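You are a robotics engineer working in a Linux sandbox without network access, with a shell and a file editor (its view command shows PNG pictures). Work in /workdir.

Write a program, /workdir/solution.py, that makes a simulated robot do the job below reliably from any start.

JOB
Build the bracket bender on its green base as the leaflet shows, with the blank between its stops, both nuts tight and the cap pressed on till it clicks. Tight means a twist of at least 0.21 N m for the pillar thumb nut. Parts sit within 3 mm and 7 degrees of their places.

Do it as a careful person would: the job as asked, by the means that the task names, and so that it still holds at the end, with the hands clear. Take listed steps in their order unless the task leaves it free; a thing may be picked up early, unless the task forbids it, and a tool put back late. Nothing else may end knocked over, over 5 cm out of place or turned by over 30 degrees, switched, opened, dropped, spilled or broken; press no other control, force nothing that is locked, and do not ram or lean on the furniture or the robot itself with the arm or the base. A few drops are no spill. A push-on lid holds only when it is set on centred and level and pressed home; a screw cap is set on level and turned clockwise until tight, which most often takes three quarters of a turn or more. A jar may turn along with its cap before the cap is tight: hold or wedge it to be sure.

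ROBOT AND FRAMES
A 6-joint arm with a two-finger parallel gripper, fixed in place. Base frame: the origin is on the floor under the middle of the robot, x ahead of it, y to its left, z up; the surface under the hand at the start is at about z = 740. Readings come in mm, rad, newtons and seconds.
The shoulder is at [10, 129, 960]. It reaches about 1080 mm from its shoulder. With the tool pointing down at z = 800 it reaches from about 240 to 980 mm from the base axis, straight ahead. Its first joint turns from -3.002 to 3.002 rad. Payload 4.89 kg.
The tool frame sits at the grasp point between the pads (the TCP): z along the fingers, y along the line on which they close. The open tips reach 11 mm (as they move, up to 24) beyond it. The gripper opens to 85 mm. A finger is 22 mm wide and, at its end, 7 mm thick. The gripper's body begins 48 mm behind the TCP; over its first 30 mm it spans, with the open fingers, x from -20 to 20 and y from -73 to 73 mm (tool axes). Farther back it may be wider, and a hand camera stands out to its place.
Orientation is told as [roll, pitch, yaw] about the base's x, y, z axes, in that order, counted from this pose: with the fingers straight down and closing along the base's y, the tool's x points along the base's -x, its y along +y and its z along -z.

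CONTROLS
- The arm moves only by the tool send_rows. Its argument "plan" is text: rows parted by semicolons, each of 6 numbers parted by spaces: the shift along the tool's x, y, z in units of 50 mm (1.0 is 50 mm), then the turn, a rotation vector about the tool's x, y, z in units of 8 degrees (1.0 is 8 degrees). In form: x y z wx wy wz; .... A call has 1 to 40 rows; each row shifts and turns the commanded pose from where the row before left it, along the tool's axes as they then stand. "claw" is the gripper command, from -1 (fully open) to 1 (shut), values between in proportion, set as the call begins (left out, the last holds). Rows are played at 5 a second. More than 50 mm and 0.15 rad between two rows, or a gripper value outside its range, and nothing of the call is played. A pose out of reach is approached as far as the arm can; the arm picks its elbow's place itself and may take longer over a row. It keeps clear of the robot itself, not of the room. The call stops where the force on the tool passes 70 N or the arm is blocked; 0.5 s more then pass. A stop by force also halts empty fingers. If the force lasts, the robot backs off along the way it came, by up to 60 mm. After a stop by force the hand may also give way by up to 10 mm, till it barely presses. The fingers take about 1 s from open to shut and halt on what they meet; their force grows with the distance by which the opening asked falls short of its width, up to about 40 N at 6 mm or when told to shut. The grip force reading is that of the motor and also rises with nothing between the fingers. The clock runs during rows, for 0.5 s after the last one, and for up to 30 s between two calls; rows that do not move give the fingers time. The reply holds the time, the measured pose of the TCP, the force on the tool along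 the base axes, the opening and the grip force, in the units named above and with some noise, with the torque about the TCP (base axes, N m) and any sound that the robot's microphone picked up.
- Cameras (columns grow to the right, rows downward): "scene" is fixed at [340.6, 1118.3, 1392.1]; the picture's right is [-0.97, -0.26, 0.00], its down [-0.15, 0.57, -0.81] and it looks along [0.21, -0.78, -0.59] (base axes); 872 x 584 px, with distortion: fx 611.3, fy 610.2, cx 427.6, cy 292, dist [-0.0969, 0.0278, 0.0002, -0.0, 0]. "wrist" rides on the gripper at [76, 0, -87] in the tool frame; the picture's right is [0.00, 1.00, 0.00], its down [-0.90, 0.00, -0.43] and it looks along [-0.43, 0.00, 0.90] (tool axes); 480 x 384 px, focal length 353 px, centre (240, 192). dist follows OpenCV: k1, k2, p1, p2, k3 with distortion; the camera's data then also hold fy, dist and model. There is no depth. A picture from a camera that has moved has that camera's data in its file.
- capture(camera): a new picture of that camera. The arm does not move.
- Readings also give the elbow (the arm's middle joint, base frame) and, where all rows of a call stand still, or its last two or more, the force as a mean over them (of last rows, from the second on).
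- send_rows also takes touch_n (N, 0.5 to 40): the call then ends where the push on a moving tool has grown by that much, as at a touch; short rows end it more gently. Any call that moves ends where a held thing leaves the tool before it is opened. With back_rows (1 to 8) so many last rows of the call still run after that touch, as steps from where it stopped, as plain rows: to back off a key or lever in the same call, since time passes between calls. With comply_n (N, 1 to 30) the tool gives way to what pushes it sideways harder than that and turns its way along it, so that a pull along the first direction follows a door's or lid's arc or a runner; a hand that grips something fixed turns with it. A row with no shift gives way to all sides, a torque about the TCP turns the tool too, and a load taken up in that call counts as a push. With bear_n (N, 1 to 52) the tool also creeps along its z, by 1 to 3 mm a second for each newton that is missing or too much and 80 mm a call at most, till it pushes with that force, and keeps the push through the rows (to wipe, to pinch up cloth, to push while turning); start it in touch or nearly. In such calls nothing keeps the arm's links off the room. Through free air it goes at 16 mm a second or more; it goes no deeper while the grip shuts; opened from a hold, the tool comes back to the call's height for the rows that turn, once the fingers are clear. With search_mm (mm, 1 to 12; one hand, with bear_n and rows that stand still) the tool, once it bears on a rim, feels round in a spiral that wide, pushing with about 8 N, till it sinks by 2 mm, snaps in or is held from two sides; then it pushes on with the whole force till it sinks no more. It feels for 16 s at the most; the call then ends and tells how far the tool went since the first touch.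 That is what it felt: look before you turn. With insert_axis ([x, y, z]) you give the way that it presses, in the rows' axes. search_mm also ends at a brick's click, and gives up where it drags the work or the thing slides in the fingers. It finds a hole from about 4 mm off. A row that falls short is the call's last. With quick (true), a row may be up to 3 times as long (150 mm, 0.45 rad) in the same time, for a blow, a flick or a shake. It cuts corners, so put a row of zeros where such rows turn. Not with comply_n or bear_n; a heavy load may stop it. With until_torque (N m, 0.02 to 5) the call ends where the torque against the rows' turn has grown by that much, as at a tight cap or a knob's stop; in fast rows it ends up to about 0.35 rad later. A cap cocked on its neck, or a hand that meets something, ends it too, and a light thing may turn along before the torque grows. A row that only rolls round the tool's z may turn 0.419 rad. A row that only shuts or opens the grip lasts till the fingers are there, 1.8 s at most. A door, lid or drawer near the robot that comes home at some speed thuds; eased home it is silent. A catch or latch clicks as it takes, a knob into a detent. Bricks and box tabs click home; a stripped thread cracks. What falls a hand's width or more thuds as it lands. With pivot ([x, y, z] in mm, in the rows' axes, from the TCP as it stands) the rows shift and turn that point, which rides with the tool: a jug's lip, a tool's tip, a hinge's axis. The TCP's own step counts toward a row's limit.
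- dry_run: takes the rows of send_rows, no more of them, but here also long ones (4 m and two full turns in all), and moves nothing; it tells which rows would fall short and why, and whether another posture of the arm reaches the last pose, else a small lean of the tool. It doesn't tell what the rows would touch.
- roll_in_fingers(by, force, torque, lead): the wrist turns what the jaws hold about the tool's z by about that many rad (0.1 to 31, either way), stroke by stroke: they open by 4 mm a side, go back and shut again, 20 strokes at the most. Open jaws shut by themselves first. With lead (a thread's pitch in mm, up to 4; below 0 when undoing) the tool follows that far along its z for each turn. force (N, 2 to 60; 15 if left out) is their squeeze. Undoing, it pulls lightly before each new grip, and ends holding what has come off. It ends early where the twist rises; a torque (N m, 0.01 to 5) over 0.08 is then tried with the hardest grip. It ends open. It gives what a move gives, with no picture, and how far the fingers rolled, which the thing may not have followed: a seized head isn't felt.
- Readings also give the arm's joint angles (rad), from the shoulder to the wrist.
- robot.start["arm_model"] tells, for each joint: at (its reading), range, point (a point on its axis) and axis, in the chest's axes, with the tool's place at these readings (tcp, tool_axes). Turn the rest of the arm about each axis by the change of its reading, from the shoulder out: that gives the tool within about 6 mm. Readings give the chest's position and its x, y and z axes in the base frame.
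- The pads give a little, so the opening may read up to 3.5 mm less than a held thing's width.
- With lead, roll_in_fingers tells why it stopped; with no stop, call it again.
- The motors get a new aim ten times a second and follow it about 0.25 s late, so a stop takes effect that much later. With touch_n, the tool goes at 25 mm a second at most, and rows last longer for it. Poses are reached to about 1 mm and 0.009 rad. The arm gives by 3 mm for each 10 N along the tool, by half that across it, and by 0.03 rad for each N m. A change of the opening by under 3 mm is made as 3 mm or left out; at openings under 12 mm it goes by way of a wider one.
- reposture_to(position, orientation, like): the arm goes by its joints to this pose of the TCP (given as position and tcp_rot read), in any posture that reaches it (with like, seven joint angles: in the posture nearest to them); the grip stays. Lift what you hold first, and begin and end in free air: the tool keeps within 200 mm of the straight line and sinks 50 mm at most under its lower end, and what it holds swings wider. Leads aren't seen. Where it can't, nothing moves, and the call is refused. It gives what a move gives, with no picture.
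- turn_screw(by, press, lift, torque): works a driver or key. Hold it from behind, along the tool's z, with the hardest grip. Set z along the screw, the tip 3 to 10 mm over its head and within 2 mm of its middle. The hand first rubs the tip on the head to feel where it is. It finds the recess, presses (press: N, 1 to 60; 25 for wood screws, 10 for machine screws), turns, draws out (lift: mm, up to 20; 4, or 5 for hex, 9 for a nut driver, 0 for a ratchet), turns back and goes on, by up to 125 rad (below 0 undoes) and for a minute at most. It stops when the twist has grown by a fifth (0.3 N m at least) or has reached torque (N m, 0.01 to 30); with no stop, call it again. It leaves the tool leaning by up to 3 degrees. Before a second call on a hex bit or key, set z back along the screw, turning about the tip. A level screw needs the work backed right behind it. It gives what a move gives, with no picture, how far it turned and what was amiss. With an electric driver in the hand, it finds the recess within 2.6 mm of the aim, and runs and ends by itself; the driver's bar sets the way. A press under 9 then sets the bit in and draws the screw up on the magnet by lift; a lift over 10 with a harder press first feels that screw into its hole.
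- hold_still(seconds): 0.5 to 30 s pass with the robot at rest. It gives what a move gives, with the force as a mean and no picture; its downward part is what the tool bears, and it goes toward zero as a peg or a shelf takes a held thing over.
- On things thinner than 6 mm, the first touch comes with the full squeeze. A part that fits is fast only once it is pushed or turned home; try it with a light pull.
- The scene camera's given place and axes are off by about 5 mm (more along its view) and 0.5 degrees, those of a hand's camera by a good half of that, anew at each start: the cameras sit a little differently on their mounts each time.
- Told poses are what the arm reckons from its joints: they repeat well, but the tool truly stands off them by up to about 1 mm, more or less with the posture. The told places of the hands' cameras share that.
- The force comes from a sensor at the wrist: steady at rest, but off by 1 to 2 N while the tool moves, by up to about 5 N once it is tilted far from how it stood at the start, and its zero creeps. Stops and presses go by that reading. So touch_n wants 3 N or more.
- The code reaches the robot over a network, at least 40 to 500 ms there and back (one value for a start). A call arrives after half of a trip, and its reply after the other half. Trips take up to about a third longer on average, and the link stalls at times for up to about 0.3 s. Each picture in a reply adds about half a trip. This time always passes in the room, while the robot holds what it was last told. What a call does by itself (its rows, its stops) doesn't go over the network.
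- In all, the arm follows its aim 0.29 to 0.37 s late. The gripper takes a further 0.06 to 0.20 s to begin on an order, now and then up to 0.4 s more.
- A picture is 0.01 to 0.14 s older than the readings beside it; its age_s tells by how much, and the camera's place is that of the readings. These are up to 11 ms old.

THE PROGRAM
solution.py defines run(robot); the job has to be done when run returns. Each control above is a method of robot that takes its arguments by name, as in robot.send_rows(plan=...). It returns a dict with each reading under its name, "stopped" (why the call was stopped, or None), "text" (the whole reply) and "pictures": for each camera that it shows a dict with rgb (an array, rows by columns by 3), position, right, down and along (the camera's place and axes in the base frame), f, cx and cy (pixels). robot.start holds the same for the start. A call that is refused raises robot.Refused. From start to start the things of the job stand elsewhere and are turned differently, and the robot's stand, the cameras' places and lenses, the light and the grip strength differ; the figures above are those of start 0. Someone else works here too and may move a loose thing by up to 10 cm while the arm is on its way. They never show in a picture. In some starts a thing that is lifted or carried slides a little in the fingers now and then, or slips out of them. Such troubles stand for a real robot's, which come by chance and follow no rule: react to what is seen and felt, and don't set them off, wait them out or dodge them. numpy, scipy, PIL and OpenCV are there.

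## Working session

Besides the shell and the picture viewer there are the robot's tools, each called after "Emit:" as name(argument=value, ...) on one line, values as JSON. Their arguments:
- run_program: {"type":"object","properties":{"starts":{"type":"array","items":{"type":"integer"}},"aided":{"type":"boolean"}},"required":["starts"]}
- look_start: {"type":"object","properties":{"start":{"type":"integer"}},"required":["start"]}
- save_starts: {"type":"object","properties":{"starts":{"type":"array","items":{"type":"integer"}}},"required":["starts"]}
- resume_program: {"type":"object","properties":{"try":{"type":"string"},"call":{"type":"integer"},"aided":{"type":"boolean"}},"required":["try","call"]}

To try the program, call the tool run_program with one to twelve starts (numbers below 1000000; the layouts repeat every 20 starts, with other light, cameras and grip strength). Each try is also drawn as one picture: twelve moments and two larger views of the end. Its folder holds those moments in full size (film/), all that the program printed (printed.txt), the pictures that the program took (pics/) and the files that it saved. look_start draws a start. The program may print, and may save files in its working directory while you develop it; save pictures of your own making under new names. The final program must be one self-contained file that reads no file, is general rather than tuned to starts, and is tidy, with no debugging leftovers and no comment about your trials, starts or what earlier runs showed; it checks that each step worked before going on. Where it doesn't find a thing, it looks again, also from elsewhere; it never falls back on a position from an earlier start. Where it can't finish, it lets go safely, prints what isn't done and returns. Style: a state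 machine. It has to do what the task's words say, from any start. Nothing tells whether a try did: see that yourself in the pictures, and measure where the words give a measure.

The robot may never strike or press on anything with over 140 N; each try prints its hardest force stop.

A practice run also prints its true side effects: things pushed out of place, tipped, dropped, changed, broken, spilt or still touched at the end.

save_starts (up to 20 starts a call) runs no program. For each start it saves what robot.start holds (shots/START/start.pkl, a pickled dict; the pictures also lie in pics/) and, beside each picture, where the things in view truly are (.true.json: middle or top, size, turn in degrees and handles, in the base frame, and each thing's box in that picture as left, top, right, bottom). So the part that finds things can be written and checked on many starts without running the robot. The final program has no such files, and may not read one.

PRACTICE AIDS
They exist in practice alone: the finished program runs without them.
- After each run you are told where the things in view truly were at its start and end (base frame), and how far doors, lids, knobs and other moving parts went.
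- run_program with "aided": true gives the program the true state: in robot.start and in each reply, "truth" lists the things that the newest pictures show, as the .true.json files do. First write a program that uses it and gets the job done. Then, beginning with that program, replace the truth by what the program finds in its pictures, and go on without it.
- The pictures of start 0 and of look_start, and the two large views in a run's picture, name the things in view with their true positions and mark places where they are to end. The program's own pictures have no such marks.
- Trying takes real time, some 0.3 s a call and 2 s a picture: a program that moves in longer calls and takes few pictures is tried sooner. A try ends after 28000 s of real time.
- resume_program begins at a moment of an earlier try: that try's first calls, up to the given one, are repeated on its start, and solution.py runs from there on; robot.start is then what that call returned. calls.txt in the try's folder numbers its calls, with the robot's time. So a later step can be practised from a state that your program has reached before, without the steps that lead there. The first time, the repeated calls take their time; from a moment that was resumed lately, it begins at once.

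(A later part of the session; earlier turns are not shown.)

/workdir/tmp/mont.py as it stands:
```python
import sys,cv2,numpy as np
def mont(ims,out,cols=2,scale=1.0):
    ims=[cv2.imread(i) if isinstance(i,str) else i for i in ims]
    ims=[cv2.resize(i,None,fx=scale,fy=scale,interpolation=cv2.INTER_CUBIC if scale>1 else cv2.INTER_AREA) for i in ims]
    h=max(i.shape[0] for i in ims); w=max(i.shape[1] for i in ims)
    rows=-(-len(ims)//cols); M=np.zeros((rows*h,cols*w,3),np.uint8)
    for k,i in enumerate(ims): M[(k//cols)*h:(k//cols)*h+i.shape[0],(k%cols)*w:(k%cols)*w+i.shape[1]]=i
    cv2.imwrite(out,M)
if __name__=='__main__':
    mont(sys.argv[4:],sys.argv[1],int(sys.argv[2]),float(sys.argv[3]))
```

```bash
cd /workdir; cat src/50_arm.py src/60_bench.py src/70_grips.py
```

```text
# ---------------------------------------------------------------- the arm

class Trouble(Exception):
    """A step that did not work."""


class Arm:
    """Moves the tool from pose to pose, and knows which poses it can take."""

    def __init__(self, robot):
        self.robot, self.reply = robot, robot.start
        self.shoulder = np.add(robot.start["chest position"], robot.start["arm_model"]["point"][0])
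        self.aim = self.pose  # where the rows so far have sent the tool

    @property
    def pose(self):
        pose = shift(*self.reply["position"])
        pose[:3, :3] = Rotation.from_euler("xyz", self.reply["tcp_rot"]).as_matrix()
        return pose @ DOWN

    @property
    def width(self):
        return self.reply["width"]

    def posture(self, pose):
        """For a pose of the tool: the arm's bearing, its stretch, the wrist's roll and the wrist's corners."""
        wrist = carry(pose, [0, 0, -242])
        x, y, _ = wrist - self.shoulder
        bearing = np.arctan2(y, x) - np.arcsin(min(1, 134 / np.hypot(x, y)))
        side = np.array([-np.sin(bearing), np.cos(bearing), 0])
        forward = unit(np.cross(pose[:3, 2], side))
        corners = np.array([wrist, wrist - 100 * forward, wrist - 100 * forward - 134 * side])
        roll = np.arctan2(forward @ pose[:3, 1], -forward @ pose[:3, 0])
        return bearing, np.linalg.norm(corners[2] - self.shoulder), roll, corners

    def reaches(self, pose):
        _, stretch, roll, corners = self.posture(pose)
        return 260 < stretch < 808 and abs(roll) < 2.85 and np.hypot(*(corners[0] - self.shoulder)[:2]) > 270

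    def between(self, start, goal):
        """The poses on the way to a goal; the hand rolls the way that the wrist's range allows."""
        ends = []
        for pose in (start, goal):
            swing = unit(np.cross(pose[:3, 2], UP)) * lean(pose @ DOWN)
            yaw, bearing = heading(turn(*-swing) @ pose @ DOWN), self.posture(pose)[0]
            ends.append(np.r_[pose[:3, 3], swing, bearing + wrap(yaw - bearing)])
        change = ends[1] - ends[0]
        angle = np.linalg.norm(change[3:6]) + abs(change[6])
        count = int(max(np.linalg.norm(change[:3]) / 40, angle / 0.14)) + 1
        return [shift(*q[:3]) @ turn(*q[3:6]) @ turn(z=q[6]) @ DOWN for q in np.linspace(*ends, count + 1)[1:]]

    def rows(self, poses):
        steps = [inverse(a) @ b for a, b in zip([self.aim, *poses], poses)]
        return [" ".join(f"{v:.5f}" for v in [*step[:3, 3] / 50, *rotvec(step) / np.radians(8)]) for step in steps]

    def route(self, goals):
        poses = [self.aim]
        for goal in goals:
            poses += self.between(poses[-1], goal)
        return poses[1:]

    def can(self, *goals):
        """Whether a dry run takes the tool down to each of these poses in turn."""
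        poses = self.route([shift(z=up) @ goal for goal in goals for up in (120, 0, 120)])
        reply = self.robot.dry_run(plan=";".join(self.rows(poses[::-(1 + len(poses) // 40)][::-1])))
        log("  dry", reply["text"][:150]) if "would fall short" in reply else 0  # dev
        return "would fall short" not in reply

    def call(self, control, **arguments):
        """Calls a control that moves the tool by itself."""
        self.reply = getattr(self.robot, control)(**arguments)
        self.aim = self.pose
        return self.reply["stopped"]

    def play(self, poses, **options):
        """Sends the rows that lead through these poses; tells why the arm stopped early, or None."""
        for first in range(0, len(poses), 40):
            piece = poses[first:first + 40]
            if self.call("send_rows", plan=";".join(self.rows(piece)), **options):
                break
            if self.is_at(piece[-1]) and "bear_n" not in options:
                self.aim = piece[-1]
        return self.reply["stopped"]

    def is_at(self, pose):
        miss = inverse(self.pose) @ pose
        return np.linalg.norm(miss[:3, 3]) < 4 and np.linalg.norm(rotvec(miss)) < 0.04

    def go(self, *goals, width=None, exact=True):
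        """Moves through free air. An exact move ends with a step long enough for the motors to take up its aim."""
        poses = self.route(goals) + ([shift(z=5) @ goals[-1] @ turn(z=0.04)] + [goals[-1]] * 4 if exact else [])
        stopped = self.play(poses, **({} if width is None else claw(width)))
        if stopped or not self.is_at(goals[-1]):
            raise Trouble(f"the arm did not arrive ({stopped or 'out of reach'})")

    def creep(self, goal, force, slow=6.0):
        """Moves along a line, slowly over its last part; tells whether a touch of this force ended the move."""
        line = goal[:3, 3] - self.aim[:3, 3]
        length = np.linalg.norm(line)
        slow = min(slow, length)
        left = np.r_[np.linspace(length, slow, 1 + int(np.ceil((length - slow) / 15)))[1:],
                     np.linspace(slow, 0, 1 + max(1, int(slow / 1.6)))[1:]]
        return bool(self.play([shift(*-unit(line) * s) @ goal for s in left], touch_n=force))

    def set_width(self, width):
        self.play([self.aim], **claw(width))


def claw(width):
    return {"claw": float(np.clip(1 - width / 42.5, -1, 1))}


# ---------------------------------------------------------------- the bench

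@functools.cache
def hand_points(width):
    """Points on the hand in the tool frame, and the room that each of them is to be given."""
    points = np.vstack([carry(pose, FINGER.hull) for pose in finger_poses(width)] + [PALM.hull])
    back = tip_reach(width) - points[:, 2]
    cell = np.select([back < 25, back < 70], [2.5, 6.0], 11.0)[:, None]
    kept = np.unique(np.c_[np.round(points / cell), cell], axis=0, return_index=True)[1]
    return points[kept], np.clip(0.06 * (back[kept] - 15), 0, 8)


class Bench:
    """What stands on the table, as far as the cameras have shown it, and how the hand gets about in it."""

    def __init__(self, arm):
        self.arm, self.correction, self.table = arm, np.eye(4), TABLE_Z
        self.base, self.leaflet, self.boards, self.loose, self.built = None, None, [], [], []
        self.load = None  # the part in the hand, with its pose in the tool frame

    def things(self, *without):
        every = [self.base, self.leaflet, *self.boards, *self.loose, *self.built]
        return [thing for thing in every if thing is not None and thing not in without]

    def carried(self):
        """The part in the hand, where it is now."""
        return self.load.at(self.arm.pose @ self.load.pose)

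    def backward(self):
        """The level heading that leads from the robot's side of the base to the leaflet's."""
        x, y, _ = self.base.middle - self.arm.shoulder
        along = self.boards[0].middle - self.boards[1].middle
        return np.arctan2(y, x) + wrap(np.arctan2(along[0], -along[1]) - np.arctan2(y, x), np.pi)

    def allows(self, tool):
        """Whether the arm reaches this pose with its wrist clear of the things and of the room round them."""
        if not self.arm.reaches(tool):
            return False
        corners = self.arm.posture(tool)[3]
        spanned = np.vstack([self.arm.shoulder, *(thing.hull[::7] for thing in self.things())])
        outline = cv2.convexHull(np.float32(spanned[:, :2]))
        return (corners[:, 2].min() > self.table + 130
                and all(cv2.pointPolygonTest(outline, (x, y), True) > -150 for x, y, _ in corners)
                and (self.leaflet is None or self.leaflet.distance(corners).min() > 80))

    def room(self, tool, width, *without):
        """The least gap between the hand and the things, counted up to 10 mm."""
        points, wanted = hand_points(round(width))
        points = carry(tool, points)
        gap = min(10.0, (points[:, 2] - self.table - wanted).min())
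        for thing in self.things(*without):
            if thing.near(tool[:3, 3], 230):
                local = carry(inverse(thing.pose), points)
                close = ((local > thing.shape.low - 25) & (local < thing.shape.high + 25)).all(1)
                if close.any():
                    gap = min(gap, (thing.shape.distance(local[close]) - wanted[close]).min()
                              - (6 if thing.kind is LEAFLET else 0))
        return gap

    def stations(self, start, goal, width):
        """The two poses over a start and a goal between which the hand and its load pass over everything."""
        hanging = 30 if self.load is None else 30 + self.load.shape.size
        for height in self.table + 18 + PILLAR_TOP + 15 + hanging * (1 if self.load is None else 0.9) + np.arange(0, 260, 40):
            ends = [shift(z=max(0, height - pose[2, 3])) @ pose for pose in (start, goal)]
            if all(self.room(pose, width) > 4 for pose in self.arm.between(*ends)):
                break
        return ends

    def travel(self, goal, width=None):
        """Takes the tool to a pose over the top of the things; the fingers take a new opening on the way."""
        start, end = self.stations(self.arm.aim, goal, max(self.arm.width, width or 0))
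        if width is not None and start[2, 3] > self.arm.aim[2, 3] + 5:
            self.arm.go(start, exact=False)
        self.arm.go(start, end, goal, width=width)

    def picture(self, camera="wrist"):
        picture = self.arm.robot.capture(camera=camera)["pictures"][camera]
        self.arm.aim = self.arm.pose
        return View(picture, self.arm.pose, self.arm.width, self.correction if camera == "wrist" else np.eye(4))

    def look(self, point, distance, yaw=None, swing=(0, 0)):
        """A picture of a point from about this far; the hand leans or turns more where it has to."""
        outward = unit(np.append((point - self.arm.shoulder)[:2], 0))
        yaws = ([] if yaw is None else [yaw]) + [np.arctan2(outward[1], outward[0])]
        for further, extra, yaw in itertools.product((0, 40, 80, 140), (0, 0.25, 0.5, 0.75), yaws):
            tool = turn(*np.cross(outward, UP) * extra) @ turn(*swing) @ turn(z=yaw) @ DOWN
            tool = shift(*point - carry(tool, EYE + (distance + further) * GAZE)) @ tool
            if self.allows(tool) and self.room(tool, 85) > 9 and self.room(shift(z=-15) @ tool, 85) > 0:
                self.travel(tool, width=85)
                return self.picture()
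        raise Trouble("there is no place to look from")

    def see_base(self, base):
        """Takes a better pose for the base, and for all that is built on it."""
        change = base.pose @ inverse(self.base.pose)
        for thing in [self.base, *self.built]:
            thing.pose = change @ thing.pose

    def may_rest(self, part):
        """Whether a part could be there: on something, and not in anything."""
        under = part.hull - 3 * UP
        return part.sunk_in(self.things()) < 0.12 and (under[:, 2].min() < self.table or any(
            thing.distance(under).min() < 1 for thing in self.things() if thing.near(part.middle, part.shape.size + 4)))

    def accept(self, guesses, missing, views, least):
        """Takes the best of some (part, verdict) pairs for the missing kinds as loose parts."""
        for part, score in sorted(guesses, key=lambda guess: -guess[1]):
            if (score > least and part.kind in missing and self.may_rest(part)
                    and verdict(part, views, self.things(), True) > least):
                log("  found", ps(part), score)  # dev
                self.loose.append(part)
                missing.remove(part.kind)
                for view in views:
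                    view.explain([part], self.things())

    def search(self, missing, expected, views, centre, radius, least):
        """Looks in these pictures for parts of the missing kinds, first where they are expected, then all round.

        Parts with a verdict over the least become loose parts. Returns the doubtful ones, the likeliest first.
        """
        views = [view for view in views if view.covers(centre, radius)]
        for view in views:
            view.explain(self.things(), self.things())
        guesses = [settle(part, views, self.things(), True) for part in expected if part.kind in missing]
        self.accept(guesses, missing, views, least)
        floors = [0, BOARD_TOP] + [-BASE.shape.low[2]] * (len(self.loose) + len(self.built) > 16 and self.base.near(centre, 100))
        for step, rolls in ((1.0, 2), (1.7, 6)):
            relief = Relief(views, centre, radius, step)
            for kind, floor in itertools.product(dict.fromkeys(missing), floors):
                for slant in kind.rests if step == 1 or kind.shape.size > 15 else ():
                    peaks = relief.peaks(resting(kind, slant, self.table + floor, step, rolls))
                    likely = (part for part in peaks if self.may_rest(part) and has_colour(part, views))
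                    guesses += [settle(part, views, self.things(), True) for part in itertools.islice(likely, 3)]
            self.accept(guesses, missing, views, least)
        log("  doubtful", [(round(float(s), 2), ps(g)) for g, s in sorted(guesses, key=lambda p: -p[1]) if g.kind in missing and self.may_rest(g)][:4]) if missing else 0  # dev
        return [part for part, score in sorted(guesses, key=lambda guess: -guess[1]) if score > 0.25]

    def scan(self, centre, needed, expected=(), twist=0.0):
        """Takes pictures round a place to find the needed parts, with a closer look at doubtful ones."""
        yaw = self.backward() + twist
        frame = shift(*centre[:2], self.table + 10) @ turn(z=yaw)
        views = [self.look(carry(frame, [x, y, 0]), 290, yaw)
                 for x, y in ((-130, -75), (-40, -75), (50, -75), (50, 75), (-40, 75), (-130, 75))]
        expected = list(expected)
        for board in self.boards:
            if apart(board.pose, frame) < 150:
                level = board.at(shift(*board.pose[:2, 3], self.table) @ turn(z=heading(board.pose)))
                board.pose = fit(slide(level, views, (8, 8, 0, 0, 0, 0.03), self.loose), views, self.loose).pose
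                log("  board", ps(board), support(board, views, self.loose))  # dev
                expected += [kind.at(board.pose @ shift(*home)) for kind, *home in HOMES[board.kind]]
        for part in list(self.loose):
            if apart(part.pose, frame) < 150 and settle(part, views, self.things(part))[1] < 0.3:
                log("  gone", ps(part))  # dev
                self.loose.remove(part)
        [keep("scan", v, self.things()) for v in views]  # dev
        missing = list((collections.Counter(needed) - collections.Counter(p.kind for p in self.loose)).elements())
        visited = []
        for part in self.search(missing, expected, views, frame[:3, 3], 240, 0.56):
            if (part.kind in missing and len(visited) < 2 + 2 * len(missing) and self.may_rest(part)
                    and all(apart(part.pose, pose) > 20 for pose in visited)):
                visited.append(part.pose)
                close = [self.look(part.middle, 185, yaw + side) for side in (-0.9, 0.9)]
                log(" close look at", ps(part))  # dev
                [keep("close", v, self.things() + [part]) for v in close]  # dev
                self.search(missing, [part], close, part.middle, 60, 0.5)

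# ---------------------------------------------------------------- grips

Step = collections.namedtuple("Step", "kind on x z entry")
"""A part's place: along the thing that locates it, and over the base's top; entry: the height at which it is guided."""

STEPS = [Step(kind, on, side * x, z, entry) for kind, on, x, z, entry in (
    (DOWEL, BASE, DOWEL_X, -12, 0), (DIE, BASE, 0, 0, 18), (STOP, DIE, STOP_X, 12, 24), (BLANK, DIE, 0, 24, 39),
    (SEAT, BASE, PILLAR_X, 0, 90), (SPRING, BASE, PILLAR_X, 4.9, 90), (PLATE, BASE, 0, 49.5, 90),
    (BUSH, BASE, PILLAR_X, 49.5, 90), (PUNCH, PLATE, 0, 28.5, 61.5), (WASHER, BASE, PILLAR_X, 70, 90),
    (NUT, BASE, PILLAR_X, 73.6, 90), (CAP, PUNCH, 0, 70.8, 82.5)) for side in (BOTH if x else [0])]

Grip = collections.namedtuple("Grip", "tool width opening room")
GAP = 0.8  # the least room for a finger


def spins(kind):
    return np.arange(0, 2 * np.pi - 0.01, kind.period or np.pi / 12)


def between_pads(frame, tool, width):
    """The heights on a part's axis that lie between the pads."""
    heights = np.arange(-40, 90, 0.25)
    x, _, z = carry(inverse(tool) @ frame, np.outer(heights, UP)).T
    return heights[(abs(x) < 11) & (z < tip_reach(width)) & (z > tip_reach(width) - 37)]


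def holds(kind, frame, tool, width):
    """Whether enough of a part lies between the pads."""
    low, high = max(kind.band[0], 0), kind.band[1]
    heights = between_pads(frame, tool, width)
    return 0.25 * ((heights >= low) & (heights <= high)).sum() >= min(4.5, 0.45 * (high - low))


def raw_grips(part, tilt):
    """Tool poses that hold a part near its top, at this angle to its axis; each with its frame and width."""
    kind, floor = part.kind, part.hull[:, 2].min()
    ends = [np.eye(4)] + ([shift(z=kind.height) @ turn(y=np.pi)] if kind in EITHER_WAY_UP else [])
    for pose in (part.pose @ end for end in ends):
        if kind.period:
            sides = [(k * np.pi / 2, kind.widths[k % 2]) for k in range(4) if k % 2 < len(kind.widths)]
        else:
            sides = [(np.arctan2(pose[2, 1], pose[2, 0]) + spin, kind.widths[0]) for spin in spins(kind)]
        for (spin, width), offset in itertools.product(sides, kind.offsets):
            frame = pose @ turn(z=spin) @ shift(x=offset)
            tool = (frame @ shift(z=np.mean(kind.band)) @ turn(y=tilt) @ DOWN
                    @ shift(z=min(8, width / 2) - tip_reach(width)))
            if lean(tool @ DOWN) > 1.1 or abs(tool[2, 1]) > 0.65:
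                continue
            if abs(frame[2, 2]) < 0.7:
                corners = carry(tool, [[x, y * (width / 2 + 10), tip_reach(width)] for x in (-11, 11) for y in BOTH])
                tool = shift(z=max(0, floor + GAP - corners[:, 2].min())) @ tool
            heights = between_pads(frame, tool, width)
            if len(heights):
                start = max(kind.band[0], kind.band[1] - np.ptp(heights))
                yield shift(*frame[:3, 2] * (start - heights[0])) @ tool, frame, width, pose if kind.period else frame


class Planner:
    """Chooses how to take a part and how to put it down."""

    def __init__(self, bench):
        self.bench, self.arm = bench, bench.arm

    def merit(self, tool, room):
        return min(room, 4) - 0.4 * abs(self.arm.posture(tool)[2]) - 8 * abs(tool[2, 1])

    def grips(self, part, tilt):
        """The grips at this angle to a part's axis for which there is room, the best first; each with its load."""
        found = []
        for tool, frame, width, pose in raw_grips(part, tilt):
            if not self.bench.allows(tool):
                continue
            for opening in np.minimum(width + np.array([14, 9, 5]), 85):
                lifted = tool
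                for _ in range(3):
                    room = min(self.bench.room(lifted, w, part) for w in (width, opening))
                    if room < GAP - 0.05:
                        lifted = shift(z=GAP - room) @ lifted
                above = [lifted @ shift(z=-back) for back in (12, 30, 60)]
                if (room >= GAP - 0.05 and holds(part.kind, frame, lifted, width) and self.bench.allows(above[-1])
                        and all(self.bench.room(pose, opening, part) > GAP for pose in above)):
                    room = self.bench.room(above[0], opening, part) + min(room, 2)
                    merit = self.merit(lifted, room) + 0.2 * (opening - width) - 0.5 * (lifted - tool)[2, 3]
                    found.append((merit, Grip(lifted, width, opening, room), part.at(inverse(lifted) @ pose)))
                    break
        return [pair[1:] for pair in sorted(found, key=lambda entry: -entry[0])]

    def landing(self, load, width, goals, spare=0.0):
        """The best tool pose that puts a load on one of the goals, and how far above that the hand has to stop."""
        found = []
        for goal in goals:
            tool = goal @ inverse(load.pose)
            if lean(tool @ DOWN) > 1.1 or not self.bench.allows(tool) or not self.bench.allows(shift(z=110) @ tool):
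                continue
            short = 0.0
            while short <= spare:
                room = min(self.bench.room(shift(z=short) @ tool, w) for w in (width, width + 7))
                if room >= 0.45:
                    above = min(self.bench.room(shift(z=short + up) @ tool, width + 7) for up in (10, 25, 50, 100))
                    if above >= 0.45:
                        found.append((self.merit(tool, room + above) - short, tool, short))
                    break
                short += max(0.5, 0.5 - room)
        return max(found, key=lambda entry: entry[0])[1:] if found else None

    def places(self, step):
        """The poses in which a step's part is in its place."""
        base = self.bench.base.pose
        guide = next((thing.pose for thing in self.bench.built if thing.kind is step.on), base)
        x, y, _ = carry(inverse(base) @ guide, [step.x, 0, 0])
        place = base @ shift(x, y, step.z) @ turn(z=wrap(heading(guide) - heading(base), np.pi))
        return [place @ turn(z=spin) for spin in spins(step.kind)]

    def fitting(self, load, width, step):
        """The landing that puts a load in its place; the hand may let go early where the part is guided."""
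        return self.landing(load, width, self.places(step), min(step.entry - step.z - 5, 28))

    def parking(self, load, width, slant):
        """The landing that puts a load on free table in front of the base, resting at this lean."""
        frame = shift(*self.bench.base.middle[:2], self.bench.table) @ turn(z=self.bench.backward())
        spots = [carry(frame, [-x, y, 0]) for x in (190, 230) for y in (0, -60, 60, -120, 120)]
        for spot in sorted(spots, key=lambda p: -min(90, *(thing.distance(p + 5 * UP) for thing in self.bench.things()))):
            rests = [shift(*spot[:2]) @ turn(z=yaw) @ rest.pose for yaw in np.arange(0, 6.2, np.pi / 6)
                     for rest in laid(load.kind, slant, self.bench.table, np.arange(4) * np.pi / 2)]
            landing = self.landing(load, width, [rest for rest in rests if abs((rest @ inverse(load.pose))[2, 1]) < 0.05])
            if landing:
                return landing

    def plan(self, part, step, direct=True):
        """A grip and its load, and the lean at which the part is to be parked first, or None if it needn't be."""
        choices = [(None, tilt) for tilt in (TILTS if part.kind in FITTED_ASLANT else [0]) if direct]
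        choices += [(0.0, tilt) for tilt in TILTS]
        choices += [(slant, tilt) for slant in part.kind.rests if 1 < slant < 2 for tilt in slant + SWINGS]
        for slant, tilt in choices:
            for grip, load in itertools.chain(*(self.grips(part, side * tilt)[:4] for side in (BOTH if tilt else [0]))):
                landing = self.fitting(load, grip.width, step) if slant is None else self.parking(load, grip.width, slant)
                if landing and (not tilt or self.arm.can(grip.tool, landing[0])):
                    log("  plan", ps(part), "tilt", np.degrees(tilt), "slant", slant, "open", grip.opening, "room", grip.room, "lean", np.degrees(lean(grip.tool @ DOWN)), "short", landing[1], "load", load.pose[:3, 3])  # dev
                    return grip, load, slant
        raise Trouble(f"there is no room to grip the {part.kind.name}")


TILTS = np.radians([0, 15, 25, 35, 45, 55])
SWINGS = np.radians([0, -15, 15, -30, 30, 45])
EITHER_WAY_UP = (DOWEL, SEAT, SPRING, WASHER)
FITTED_ASLANT = (DOWEL, STOP, SPRING)
```

```bash
cd /workdir; cat src/80_build.py; cat tmp/vv.py; cat tmp/t17.py
```

```text
# ---------------------------------------------------------------- the job

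class Builder:
    """The state machine. Each state does one thing, checks it and returns the next state."""

    def __init__(self, robot):
        self.robot, self.arm = robot, Arm(robot)
        self.bench = Bench(self.arm)
        self.planner = Planner(self.bench)
        self.todo, self.troubles, self.hunts = list(STEPS), 0, 0
        self.part = self.grip = self.load = self.slant = self.landing = None

    @property
    def step(self):
        return self.todo[0]

    def run(self, state):
        while state:
            log("%s t=%.0f cpu=%.0f call=%d" % (state.__name__.upper(), self.arm.reply["time_s"], time.process_time(), LOG["calls"]), *([self.step.kind.name, self.step.x] if self.todo else []))  # dev
            snapshot(self, state)  # dev
            try:
                state = state()
            except (Trouble, self.robot.Refused) as trouble:
                print(f"{state.__name__}: {trouble}"[:110])
                log("TROUBLE", trouble)  # dev
                self.troubles += 1
                state = self.recover if self.troubles < 4 else None if state == self.give_up else self.give_up

    # Getting to know the bench

    def find_base(self):
        bench = self.bench
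        if self.troubles:
            self.arm.go(turn(z=0.4 * (-1) ** self.troubles) @ hand_down(420, 0, TABLE_Z + 420))
        views = [bench.picture("scene"), bench.picture()]
        seeds = patches(BASE, views, (500, 150), 750, 1)
        bench.boards = patches(DIE_BOARD, views, seeds[0].middle, 520, 2) if seeds else []
        if len(bench.boards) < 2:
            raise Trouble("the base and the two boards are not in sight")
        bench.base = seeds[0]
        view = bench.look(bench.base.pose[:3, 3], 440)
        for seed in patches(BASE, [view], bench.base.middle, 250, 1):
            bench.base = fit(slide(seed, [view], (16, 16, 0, 0, 0, 0.08)), [view], slack=(20, 20, 5, 0.02, 0.02, 0.5))
        if support(bench.base, [view]) < 0.4:
            raise Trouble("the green patch is not the base")
        return self.find_boards

    def find_boards(self):
        bench, kinds = self.bench, [DIE_BOARD, PUNCH_BOARD]
        views = [bench.look(board.pose[:3, 3], 440) for board in bench.boards]
        for number, view in enumerate(views):
            seeds = patches(DIE_BOARD, [view], bench.boards[number].middle, 260, 1)
            score, board = best_board(seeds[0], view, kinds) if seeds else (0, None)
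            log("  board", ps(board), score)  # dev
            if score < 0.5:
                raise Trouble("a patch of wood is not one of the boards")
            bench.boards[number] = board
            kinds.remove(board.kind)
        return self.find_leaflet

    def find_leaflet(self):
        bench, back = self.bench, self.bench.backward()
        ahead = np.array([np.cos(back), np.sin(back), 0])
        bench.leaflet = next(laid(LEAFLET, LEAFLET.rests[0], bench.table + 2, [0]))
        upright = bench.leaflet.pose
        bench.leaflet.pose = shift(*bench.base.middle[:2] + 220 * ahead[:2]) @ turn(z=back) @ upright
        view = bench.look(bench.leaflet.middle, 480, back, 0.25 * np.cross(ahead, UP)[:2])
        view.explain(bench.things(bench.leaflet), [])
        choices = [LEAFLET.at(turn(z=back + yaw) @ upright) for yaw in spread(-0.3, 0.3, 0.03)]
        for seed in itertools.islice(Relief([view], bench.leaflet.middle, 400, 3.5).peaks(choices), 1):
            leaflet = fit(slide(seed, [view], (10, 10, 0, 0, 0, 0.04)), [view])
            log("  leaflet", ps(leaflet), support(leaflet, [view]), apart(leaflet.pose, bench.leaflet.pose))  # dev
            if support(leaflet, [view]) > 0.3 and apart(leaflet.pose, bench.leaflet.pose) < 120:
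                bench.leaflet = leaflet
        return self.adjust_camera

    def adjust_camera(self):
        bench, back = self.bench, self.bench.backward()
        ahead, left = turn(z=back)[:2, :2].T
        views = [bench.look(bench.base.pose[:3, 3], distance, back + yaw, swing) for distance, yaw, swing in (
            (240, 0, (0, 0)), (240, 1.4, (0, 0)), (240, -1.4, (0, 0)), (240, 0, 0.4 * ahead), (240, 0, -0.4 * ahead),
            (240, 0, 0.35 * left), (340, 0, (0, 0)))]
        found = calibrate(views, bench.base)
        if found is None:
            raise Trouble("the base is not clear in the pictures")
        bench.correction, bench.base = found
        bench.table = bench.base.pose[2, 3] + BASE.shape.low[2]
        log("  base", ps(bench.base), bench.table)  # dev
        return self.find_parts

    def find_parts(self):
        for board in self.bench.boards:
            self.bench.scan(board.middle, [home[0] for home in HOMES[board.kind]])
        self.troubles = 0
        return self.choose

    def hunt(self):
        """Looks for parts whose places are not known: where one was last, then all over the bench."""
        bench = self.bench
        home = next(board for board in bench.boards if any(entry[0] is self.step.kind for entry in HOMES[board.kind]))
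        front = bench.base.middle - 220 * turn(z=bench.backward())[:3, 0]
        places = [home.middle, bench.base.middle, front, *(board.middle for board in bench.boards if board is not home)]
        places = ([] if self.part is None else [self.part.middle]) + places
        rounds, number = divmod(self.hunts, len(places))
        if rounds > 1:
            return self.give_up
        self.hunts += 1
        bench.scan(places[number], [step.kind for step in self.todo], twist=0.8 * rounds)
        return self.choose

    # One part

    def choose(self):
        if not self.todo:
            return self.finish
        parts = [part for part in self.bench.loose if part.kind is self.step.kind]
        if not parts:
            return self.hunt
        self.part = min(parts, key=lambda part: (round(lean(part.pose)), apart(part.pose, self.arm.pose)))
        self.grip, self.load, self.slant = self.planner.plan(self.part, self.step)
        return self.aim

    def aim(self):
        """Looks at the part from just over its grip, and moves the grip to where the part really is."""
        bench, part, grip = self.bench, self.part, self.grip
        bench.travel(grip.tool @ shift(z=-60), width=min(85, grip.opening + 30))
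        view, others = bench.picture(), bench.things(part)
        seen = fit(part, [view], others, slack=(5, 5, 0.05, 0.001, 0.001, 0.2), reaches=(6, 4, 2.5, 1.5, 1.2))
        score = verdict(seen, [view], others)
        log("  aim", ps(seen), score, dp(part.pose, seen.pose))  # dev
        keep("aim", view, others + [seen])  # dev
        if score < 0.35:
            bench.loose.remove(part)
            raise Trouble(f"the {part.kind.name} is not where it was")
        change = seen.pose @ inverse(part.pose)
        self.grip, part.pose = grip._replace(tool=change @ grip.tool), seen.pose
        return self.take

    def take(self):
        arm, bench, part, (tool, width, opening, _) = self.arm, self.bench, self.part, self.grip
        arm.go(tool @ shift(z=-min(55, 8 + 2 * part.shape.size)), width=opening)
        bench.loose.remove(part)
        gap = bench.room(tool, opening, part)
        shallow = bench.room(tool, width, part) < 1.2 and part.hull[:, 2].max() - tool[2, 3] + tip_reach(width) * abs(tool[2, 2]) < 14
        if arm.creep(shift(z=3 * shallow) @ tool, 6):
            raise Trouble(f"the fingers met something beside the {part.kind.name}")
        if shallow and bench.room(shift(z=-gap - 1) @ tool, opening, part) < 0:
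            touched = arm.creep(shift(z=-gap - 3) @ tool, 5, slow=9)
            error = (arm.pose - tool)[2, 3] + gap if touched else 0.0
            log("  floor", touched, error, gap)  # dev
            tool = shift(z=error) @ tool
            arm.play([shift(z=3) @ tool, tool])
        elif shallow:
            arm.play([tool])
        log("  at", dp(tool, arm.pose), arm.width)  # dev
        arm.set_width(0)
        log("  shut", arm.width, arm.reply["grip_force"], arm.reply["ft_force"])  # dev
        if not -4 < arm.width - width < 1.5:
            raise Trouble(f"the fingers did not shut on the {part.kind.name}")
        bench.load = self.load
        if arm.creep(shift(z=20) @ arm.aim, 30, slow=0):
            raise Trouble(f"the {part.kind.name} does not come up")
        log("  lifted", arm.width, arm.reply["ft_force"], arm.reply["ft_torque"])  # dev
        return self.bring if self.slant is None else self.park

    def holding(self):
        return self.bench.load is not None and -4 < self.arm.width - self.grip.width < 1.5

    def see_load(self, view):
        """Checks in a picture that the part is in the hand, and whether it has slid."""
        bench, held, axes = self.bench, self.bench.carried(), view.tool[:3, :3]
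        if not self.holding():
            raise Trouble(f"the {held.kind.name} has left the fingers")
        still = fit(held, [view], slack=(0.3, 0.3, 0.3, 0.004, 0.004, 0.004), axes=axes)
        slid = fit(slide(held, [view], (6, 0, 10, 0, 0.25, 0), axes=axes), [view],
                   slack=(2, 0.3, 2, 0.004, 0.1, 0.004), axes=axes)
        for t in (still, slid): log("  load", support(t, [view]), (t.middle - held.middle) @ axes, np.degrees(rotvec(inverse(view.tool) @ t.pose @ inverse(held.pose) @ view.tool)), self.arm.width)  # dev
        keep("load", view, bench.things() + [held])  # dev
        if support(slid, [view]) > support(still, [view]) + 0.15:
            log("  SLID")  # dev
            bench.load = held.at(inverse(view.tool) @ slid.pose)

    def see_base(self, view, others):
        """Fits the base, and the part that guides the present one, to a close picture."""
        bench = self.bench
        base = fit(bench.base, [view], others, slack=(1, 1, 0.05, 0.0003, 0.0003, 0.004))
        log("  base", support(base, [view], others), dp(bench.base.pose, base.pose))  # dev
        bench.see_base(base)

    def park(self):
        """Puts the part down on free table, where it can be gripped better."""
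        arm, bench = self.arm, self.bench
        landing = self.planner.parking(bench.load, self.grip.width, self.slant)
        if landing is None:
            raise Trouble("there is no free table")
        bench.travel(shift(z=20) @ landing[0])
        self.see_load(bench.picture())
        low = bench.carried().hull[:, 2].min() - bench.table
        touched = arm.creep(shift(z=-low - 3) @ arm.aim, 5, slow=9)
        log("  parked", touched, bench.carried().hull[:, 2].min() - bench.table)  # dev
        self.part = bench.load.at(shift(*(arm.pose - landing[0])[:2, 3]) @ landing[0] @ self.load.pose)
        arm.set_width(min(85, self.grip.width + 16))
        bench.load = None
        bench.loose.append(self.part)
        arm.go(arm.aim @ shift(z=-50), exact=False)
        return self.choose

    def bring(self):
        """Takes the part over its place and looks at both."""
        bench, step = self.bench, self.step
        landing = self.planner.fitting(bench.load, self.grip.width, step)
        if landing is None:
            raise Trouble(f"the hand has no room to fit the {step.kind.name}")
        tool, short = landing
        bench.travel(shift(z=step.entry - step.z + 15) @ tool)
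        view = bench.picture()
        self.see_load(view)
        self.see_base(view, bench.built + [bench.carried()])
        place = min(self.planner.places(step), key=lambda pose: abs(pose - tool @ bench.load.pose)[:3, :3].sum())
        self.landing = place @ inverse(bench.load.pose), short
        return self.insert

    def insert(self):
        arm, step = self.arm, self.step
        tool, short = self.landing
        depth = step.entry - step.z
        arm.go(shift(z=depth + 3) @ tool)
        log("  start", dp(arm.aim, arm.pose))  # dev
        if step.kind is NUT:
            return self.tighten
        if step.kind is CAP:
            return self.press
        touched = arm.creep(shift(z=depth - 5) @ tool, 14, slow=8)
        log("  entry", touched, (arm.pose - tool)[:3, 3], arm.reply["ft_force"])  # dev
        if not touched:
            touched = arm.creep(shift(z=short or -2.5) @ tool, 12)
        log("  bottom", touched, (arm.pose - tool)[:3, 3], short, arm.reply["ft_force"])  # dev
        if touched and (arm.pose - tool)[2, 3] > short + 2:
            arm.play([arm.aim] * 5, bear_n=14, search_mm=4, insert_axis=list(-arm.aim[2, :3]))
            log("  SEARCH", (arm.pose - tool)[:3, 3], arm.reply["text"][-300:])  # dev
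        if (arm.pose - tool)[2, 3] > depth - 3:
            raise Trouble(f"the {step.kind.name} does not go in")
        return self.release

    def tighten(self):
        arm, tool = self.arm, self.landing[0]
        touched = arm.creep(shift(z=-2) @ tool, 6, slow=30)
        log("  nut on", touched, (arm.pose - tool)[:3, 3], arm.reply["ft_force"])  # dev
        for _ in range(4):
            arm.call("roll_in_fingers", by=20, force=15, torque=0.3, lead=1.25)
            log("  roll", (arm.pose - tool)[:3, 3], arm.width, {k: v for k, v in arm.reply.items() if k not in ("text", "pictures", "position", "tcp_rot", "joint angles", "elbow", "chest position", "chest axes", "truth")})  # dev
            if arm.reply["stopped"]:
                break
        return self.release

    def press(self):
        arm, tool = self.arm, self.landing[0]
        touched = arm.creep(shift(z=-3) @ tool, 8, slow=30)
        log("  cap on", touched, (arm.pose - tool)[:3, 3], arm.reply["ft_force"], arm.reply["text"][-200:])  # dev
        arm.play([arm.aim] * 10, bear_n=32)
        log("  cap pressed", (arm.pose - tool)[:3, 3], {k: v for k, v in arm.reply.items() if k not in ("text", "pictures", "position", "tcp_rot", "joint angles", "elbow", "chest position", "chest axes", "truth")})  # dev
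        return self.release

    def release(self):
        arm, bench = self.arm, self.bench
        arm.set_width(self.grip.width + 7)
        self.part, bench.load = bench.load.at(self.landing[0] @ bench.load.pose), None
        arm.go(arm.aim @ shift(z=-45), exact=False)
        return self.check

    def check(self):
        """Looks whether the part sits in its place."""
        arm, bench, part = self.arm, self.bench, self.part
        tool, width = shift(z=15) @ arm.aim, min(85, self.grip.width + 40)
        arm.go(tool, width=width if bench.room(tool, width) > 3 else None)
        view, before = bench.picture(), bench.base.pose
        self.see_base(view, bench.built + [part])
        part, others = part.at(bench.base.pose @ inverse(before) @ part.pose), bench.things()
        free = 1.5 if part.kind in (PLATE, PUNCH, CAP, BLANK) else 0.3
        seen = fit(part, [view], others, slack=(free, free, 2, 0.005, 0.005, 0.02))
        log("  check", support(seen, [view], others), dp(part.pose, seen.pose), (seen.middle - part.middle))  # dev
        keep("check", view, others + [seen])  # dev
        if support(seen, [view], others) < 0.3:
            raise Trouble(f"the {part.kind.name} is not in its place")
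        bench.built.append(part)
        self.todo.pop(0)
        self.part, self.troubles, self.hunts = None, 0, 0
        return self.choose

    # Trouble and the end

    def recover(self):
        arm, bench = self.arm, self.bench
        if not bench.loose and not bench.built:
            return self.find_base
        if self.holding():
            arm.go(shift(z=40) @ arm.aim, exact=False)
            return self.bring if self.slant is None else self.park
        if bench.load is not None:
            self.part, bench.load = bench.carried(), None
        elif self.grip is not None:
            arm.set_width(max(arm.width, self.grip.opening))
        arm.go(arm.aim @ shift(z=-40), exact=False)
        self.hunts = 0
        return self.hunt

    def give_up(self):
        print("Not done:", ", ".join(step.kind.name for step in self.todo))

    def finish(self):
        self.arm.go(shift(z=100) @ self.arm.aim, exact=False)
        print("done")


def run(robot):
    resumed = restore(robot)  # dev
    if resumed: return resumed[0].run(resumed[1])  # dev
    builder = Builder(robot)
    builder.run(builder.find_base)
# vv.py folder cols scale n1 n2 ... [crop] [raw]: montage of kept views with overlays
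from dl import *
def lv(folder,n):
    f=glob.glob('/workdir/runs/%s/v%03d_*.pkl'%(folder,n))[0]; d=pickle.load(open(f,'rb')); v=View.__new__(View)
    v.rgb=cv2.imdecode(d['jpg'],1); v.lens=d['lens']; v.pose=v.told=d['pose']; v.tool=d['tool']; v.screens=[Thing(FINGER,p) for p in d['screens']]
    v.size=v.rgb.shape[1::-1]; v.mask=np.full(v.rgb.shape[:2],255,np.uint8); v.things=[KN[k].at(p) for k,p in d['things']]; v.d=d; return v
if __name__=='__main__':
    a=sys.argv[1:]; ims=[]
    for n in [int(x) for x in a[3:] if x.isdigit()]:
        v=lv(a[0],n); s=float(a[2])
        if 'crop' in a:
            im=draw(v,v.things[-1:],4,crop=25,size=int(s),others=v.things)
            if 'both' in a:
                p=v.project(v.edges_of(v.things[-1],v.things[:-1])[0]); lo=np.maximum(p.min(0)-25,0).astype(int); hi=(p.max(0)+25).astype(int)
                ims.append(cv2.resize(v.rgb[lo[1]:hi[1],lo[0]:hi[0],::-1],im.shape[1::-1],interpolation=cv2.INTER_CUBIC))
        else: im=draw(v,[] if 'raw' in a else v.things,s)
        cv2.putText(im,str(n),(3,14),0,.5,(0,0,255),1); ims.append(im)
    mont(ims,'/workdir/tmp/a.png',int(a[1]))
# offline planner test on the surveyed layouts
from dl import *
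import bb
big=pickle.load(open('tmp/big.pkl','rb')); loose=pickle.load(open('tmp/loose.pkl','rb'))
class R: pass
for st in map(int,sys.argv[1:]):
    V,base,d=sv(st); r=R(); r.start=pickle.load(open('shots/%d/start.pkl'%(st%20),'rb')); arm=Arm(r); arm.can=lambda *a:True
    b=Bench(arm); b.base=base; b.table=base.pose[2,3]-18; *b.boards,b.leaflet=[KN[n].at(p) for n,p in big[st]]; b.loose=[KN[n].at(p) for n,p in loose[st]]; P=Planner(b)
    for step in STEPS:
        t0=time.time(); parts=[p for p in b.loose if p.kind is step.kind]
        if not parts: print('no',step.kind.name)
        else:
            part=parts[0]
            try:
                g,l,s=P.plan(part,step)
            except Trouble as e: print('TROUBLE',e,ps(part))
            b.loose.remove(part)
        b.built.append(step.kind.at(P.places(step)[0])); 
        if time.time()-t0>2: print('   %.1fs'%(time.time()-t0))
```

```bash
cd /workdir; ls runs | tail -8; grep -n -B12 -A14 'bottom False' runs/013_start22/log.txt | head -70; cat tmp/dl.py
```

```text
011_start22
012_start22
013_start20
013_start22
013_start23
013_start25
013_start26
013_start28
53-TAKE t=128 cpu=16 call=58 dowel -40.00
54-  at (-0.15 0.19 0.10 | 0.2 -0.1 -0.1) 22.40
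55-  shut 7.60 29.10 [1.1, -0.4, 0.4]
56-  lifted 7.60 [0.0, 0.2, -0.1] [0.0, -0.05, 0.0]
57-BRING t=137 cpu=16 call=62 dowel -40.00
58-  load 0.53 [-0.02  0.3  -0.  ] [ 0.03 -0.02  0.  ] 7.60
59-  load 0.52 [-3.22  0.35  5.08] [ 0.05  3.95 -0.  ] 7.60
60-  [v016 load]
61-  base 0.49 (0.12 -0.05 0.02 | -0.0 0.0 -0.1)
62-INSERT t=142 cpu=16 call=64 dowel -40.00
63-  start (0.01 0.27 -0.82 | -0.2 0.2 -0.2)
64-  entry False [ 0.7  -0.55  7.52] [0.2, 0.3, -0.1]
65:  bottom False [ 0.6  -0.35 -0.08] 0.00 [1.9, -0.6, 5.3]
66-RELEASE t=148 cpu=16 call=67 dowel -40.00
67-CHECK t=151 cpu=16 call=69 dowel -40.00
68-  base 0.68 (0.03 -0.13 0.02 | -0.0 0.0 0.0)
69-  check 0.76 (-0.01 0.20 -0.32 | -0.0 -0.0 0.0) [-0.08  0.19 -0.32]
70-  [v017 check]
71-CHOOSE t=153 cpu=16 call=71 dowel 40.00
72-  plan dowel (648.0 654.3 764.0) L0.0 Y0.1 tilt 0.00 slant None open 22 room 9.92 lean 0.00 short 0.00 load [ 0.    0.   41.67]
73-AIM t=153 cpu=17 call=71 dowel 40.00
74-  aim dowel (648.4 654.4 764.0) L0.0 Y0.1 0.72 (0.34 0.05 -0.00 | -0.0 -0.0 0.0)
75-  [v018 aim]
76-TAKE t=160 cpu=17 call=74 dowel 40.00
77-  at (0.12 -0.52 -0.31 | 0.3 -0.1 0.3) 21.60
78-  shut 8.00 29.00 [1.1, -0.1, 0.6]
79-  lifted 8.00 [0.0, -0.2, 0.2] [0.05, -0.01, -0.03]
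80-BRING t=168 cpu=17 call=78 dowel 40.00
81-  load 0.45 [-0.08 -0.04 -0.09] [0.06 0.   0.  ] 8.00
82-  load 0.50 [ 5.72  0.21 -6.61] [ 0.03  0.42 -0.  ] 8.00
83-  [v019 load]
84-  base 0.22 (-0.01 0.26 -0.01 | -0.0 0.0 0.2)
85-INSERT t=173 cpu=17 call=80 dowel 40.00
86-  start (0.39 0.78 -0.22 | 0.0 0.2 0.1)
87-  entry False [-0.43  0.5  12.02] [-1.2, -1.3, 11.2]
88:  bottom False [ 1.77 -0.2  -5.58] 0.00 [2.5, -1.5, 4.6]
89-RELEASE t=179 cpu=17 call=83 dowel 40.00
90-TROUBLE the arm did not arrive (out of reach)
91-RECOVER t=182 cpu=17 call=85 dowel 40.00
92-HUNT t=185 cpu=17 call=87 dowel 40.00
93-  [v020 scan]
94-  [v021 scan]
95-  [v022 scan]
96-  [v023 scan]
97-  [v024 scan]
98-  [v025 scan]
import sys,pickle,glob,time; sys.path.insert(0,'/workdir/tmp')
from bb import *
from mont import mont
np.set_printoptions(precision=3,suppress=True,linewidth=170)
def load(f,cal=np.eye(4)):
    d=pickle.load(open(f,'rb')); v=View(d,rpose(d['reading']),d['reading']['width'],cal); v.d=d; v.w=d['reading']['width']; v.name=f; return v
def draw(v,things,scale=2,crop=False,size=None,others=None):
    im=cv2.resize(v.rgb[:,:,::-1],None,fx=scale,fy=scale,interpolation=cv2.INTER_CUBIC); allp=[np.zeros((0,2))]
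    for t in things:
        pts=v.project(v.edges_of(t,[o for o in (things if others is None else others) if o is not t])[0]); allp.append(pts)
        for q in (pts+.5)*scale-.5: cv2.circle(im,(int(round(q[0])),int(round(q[1]))),1 if scale>1.5 else 0,(255,0,255),-1)
    pts=np.vstack(allp)
    if crop and len(pts):
        lo=np.maximum(((pts.min(0)-crop)*scale).astype(int),0); hi=((pts.max(0)+crop)*scale).astype(int); im=im[lo[1]:hi[1],lo[0]:hi[0]]
    if size:
        k=size/max(im.shape[:2]); im=cv2.resize(im,None,fx=k,fy=k,interpolation=cv2.INTER_AREA)
    return im
def ps(t):
    p=t.pose; return '%s (%.1f %.1f %.1f) lean %.1f yaw %.1f'%(t.kind.name if t.kind else '',*t.middle,np.degrees(lean(p)),np.degrees(heading(p,0 if abs(p[2,2])>.9 else 2)))

def rpose(r):
    p=shift(*r['position']); p[:3,:3]=Rotation.from_euler('xyz',r['tcp_rot']).as_matrix(); return p@DOWN
STS=(40,41,44,46,51,54,56,59)
def sv(st,run='009'):
    d=pickle.load(open(f'/workdir/runs/{run}_start{st}/survey.pkl','rb')); V={}
    for k,vs in d['views'].items():
        V[k]=[]
        for x in vs:
            L=x['lens']; T=x['told']
            p=dict(rgb=x['rgb'],f=L[0,0],fy=L[1,1],cx=L[0,2]+.5,cy=L[1,2]+.5,position=T[:3,3],right=T[:3,0],down=T[:3,1],along=T[:3,2])
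            V[k].append(View(p,x['tool'],85,d['correction'] if x['rgb'].shape[1]==480 else np.eye(4)))
    return V,BASE.at(d['base']),d
KN={k.name:k for k in (BASE,DIE_BOARD,PUNCH_BOARD,LEAFLET,DOWEL,DIE,STOP,BLANK,SEAT,SPRING,PLATE,BUSH,PUNCH,WASHER,NUT,CAP)}
```

```bash
cd /workdir; grep -n -A1 -E '^(7[6-9]|8[0-6]) ' runs/013_start22/replies.txt | cut -c1-520
```

```text
89:76 send_rows {'plan': 6, 'touch_n': 6}
90-   time_s: 164.9 | position: [648.6, 653.9, 791.0] | tcp_rot: [-0.005, -0.002, 0.649] | ft_force: [1.1, -0.4, 0.5] | ft_torque: [0.09, 0.17, -0.03] | width: 21.6 | grip_force: 0.1 | joint angles: [0.686, 1.161, 0.0, 0.661, 1.822, 1.576, 0.037] | elbow: [357.1, 252.1, 1130.0] | joints allow a turn about the tool's z of: [2.967, -2.967] | chest position: [0.0, -0.1, 959.9] | chest axes: [[1.0, 0.0, 0.0], [0.0, 1.0, 0.0], [0.0, 0.0, 1.0]]
91:77 send_rows {'plan': 1, 'claw': 1.0}
92-   time_s: 166.4 | position: [648.6, 653.9, 791.1] | tcp_rot: [-0.005, -0.002, 0.658] | ft_force: [1.1, -0.1, 0.6] | mean force: [0.99, -0.27, 0.57] | ft_torque: [0.02, 0.13, 0.0] | width: 8.0 | grip_force: 29.0 | joint angles: [0.686, 1.159, 0.0, 0.661, 1.822, 1.576, 0.028] | elbow: [357.1, 252.1, 1130.0] | joints allow a turn about the tool's z of: [2.967, -2.967] | chest position: [0.0, -0.1, 959.9] | chest axes: [[1.0, 0.0, 0.0], [0.0, 1.0, 0.0], [0.0, 0.0, 1.0]]
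93:78 send_rows {'plan': 3, 'touch_n': 30}
94-   time_s: 168.3 | position: [648.7, 654.0, 810.5] | tcp_rot: [-0.005, -0.002, 0.658] | ft_force: [0.0, -0.2, 0.2] | ft_torque: [0.05, -0.01, -0.03] | width: 8.0 | grip_force: 28.5 | joint angles: [0.686, 1.143, 0.0, 0.644, 1.789, 1.576, 0.028] | elbow: [355.0, 249.9, 1136.1] | joints allow a turn about the tool's z of: [2.967, -2.967] | chest position: [0.0, -0.1, 959.9] | chest axes: [[1.0, 0.0, 0.0], [0.0, 1.0, 0.0], [0.0, 0.0, 1.0]]
95:79 send_rows {'plan': 19}
96-   time_s: 173.1 | position: [649.3, 371.7, 815.3] | tcp_rot: [-0.004, -0.002, 0.342] | ft_force: [0.7, -0.4, 0.3] | mean force: [0.68, -0.23, 0.11] | ft_torque: [0.07, 0.11, 0.0] | width: 8.0 | grip_force: 28.9 | joint angles: [0.37, 0.682, 0.0, 1.524, 2.208, 1.574, 0.03] | elbow: [307.1, 103.9, 1289.8] | joints allow a turn about the tool's z of: [2.967, -2.967] | chest position: [0.0, -0.1, 959.9] | chest axes: [[1.0, 0.0, 0.0], [0.0, 1.0, 0.0], [0.0, 0.0, 1.0]]
97:81 send_rows {'plan': 6}
98-   time_s: 175.6 | position: [648.6, 373.3, 803.0] | tcp_rot: [0.0, 0.005, 0.344] | ft_force: [0.8, 0.2, 0.5] | mean force: [0.51, 0.2, 0.4] | ft_torque: [-0.04, 0.1, -0.02] | width: 8.0 | grip_force: 28.8 | joint angles: [0.372, 0.702, 0.0, 1.524, 2.22, 1.571, 0.026] | elbow: [313.1, 106.0, 1283.8] | joints allow a turn about the tool's z of: [2.967, -2.967] | chest position: [0.0, -0.1, 959.9] | chest axes: [[1.0, 0.0, 0.0], [0.0, 1.0, 0.0], [0.0, 0.0, 1.0]]
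99:82 send_rows {'plan': 5, 'touch_n': 14}
100-   time_s: 177.5 | position: [648.8, 373.2, 799.8] | tcp_rot: [0.002, 0.005, 0.346] | ft_force: [-1.2, -1.3, 11.2] | ft_torque: [0.08, 0.17, 0.0] | width: 8.0 | grip_force: 29.0 | joint angles: [0.372, 0.709, 0.0, 1.524, 2.225, 1.569, 0.026] | elbow: [315.0, 107.0, 1283.2] | joints allow a turn about the tool's z of: [2.967, -2.967] | chest position: [-0.2, -0.2, 959.9] | chest axes: [[1.0, 0.0, 0.0003], [0.0, 1.0, 0.0001], [-0.0003, -0.0001, 1.0]]
101:83 send_rows {'plan': 4, 'touch_n': 12}
102-   time_s: 179.3 | position: [651.0, 372.5, 782.2] | tcp_rot: [-0.004, -0.007, 0.344] | ft_force: [2.5, -1.5, 4.6] | ft_torque: [0.05, -0.02, -0.03] | width: 8.0 | grip_force: 29.0 | joint angles: [0.372, 0.733, 0.0, 1.538, 2.278, 1.574, 0.026] | elbow: [322.1, 110.0, 1275.9] | joints allow a turn about the tool's z of: [2.967, -2.967] | chest position: [0.0, -0.2, 959.9] | chest axes: [[1.0, 0.0, 0.0], [0.0, 1.0, 0.0001], [0.0, -0.0001, 1.0]]
103:84 send_rows {'plan': 1, 'claw': 0.6470588235294117}
104-   time_s: 181.2 | position: [651.0, 372.4, 782.3] | tcp_rot: [-0.004, -0.007, 0.344] | ft_force: [-0.3, -0.5, 0.3] | mean force: [-0.08, -0.39, 0.6] | ft_torque: [0.07, -0.03, -0.02] | width: 14.4 | grip_force: 0.2 | joint angles: [0.372, 0.733, 0.0, 1.538, 2.278, 1.576, 0.026] | elbow: [322.1, 110.0, 1275.9] | joints allow a turn about the tool's z of: [2.967, -2.967] | chest position: [0.0, -0.1, 959.9] | chest axes: [[1.0, 0.0, 0.0], [0.0, 1.0, 0.0], [0.0, 0.0, 1.0]]
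105:85 send_rows {'plan': 2}
106-   time_s: 182.5 | position: [649.0, 372.4, 825.1] | tcp_rot: [0.0, 0.0, 0.344] | ft_force: [0.0, 0.0, -0.3] | ft_torque: [-0.01, -0.01, 0.0] | width: 14.4 | grip_force: 0.1 | joint angles: [0.37, 0.668, 0.0, 1.517, 2.187, 1.571, 0.026] | elbow: [303.0, 102.1, 1293.0] | joints allow a turn about the tool's z of: [2.967, -2.967] | chest position: [0.0, -0.1, 959.9] | chest axes: [[1.0, 0.0, 0.0], [0.0, 1.0, 0.0], [0.0, 0.0, 1.0]]
107:86 send_rows {'plan': 1, 'claw': 0.48235294117647054}
108-   time_s: 183.8 | position: [649.1, 372.4, 825.0] | tcp_rot: [0.0, 0.0, 0.344] | ft_force: [0.4, -0.5, -0.5] | mean force: [0.28, -0.31, -0.59] | ft_torque: [0.07, 0.04, -0.01] | width: 21.6 | grip_force: 0.0 | joint angles: [0.37, 0.67, 0.0, 1.517, 2.185, 1.571, 0.026] | elbow: [303.0, 102.1, 1293.0] | joints allow a turn about the tool's z of: [2.967, -2.967] | chest position: [0.0, -0.1, 959.9] | chest axes: [[1.0, 0.0, 0.0], [0.0, 1.0, 0.0], [0.0, 0.0, 1.0]]
```

```bash
cd /workdir; ls runs/013_start22 | head -20 | tr '\n' ' '; sed -n '78,84p' runs/013_start22/calls.txt | cut -c1-400
```

```text
calls.txt film film.png first.pkl log.txt pics printed.txt replies.txt solution.py states.pkl v001_scan.pkl v002_scan.pkl v003_scan.pkl v004_scan.pkl v005_scan.pkl v006_scan.pkl v007_close.pkl v008_close.pkl v009_scan.pkl v010_scan.pkl 78 168.3 s send_rows
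79 173.1 s send_rows
80 173.3 s capture
81 175.6 s send_rows
82 177.5 s send_rows
83 179.3 s send_rows
84 181.2 s send_rows
```

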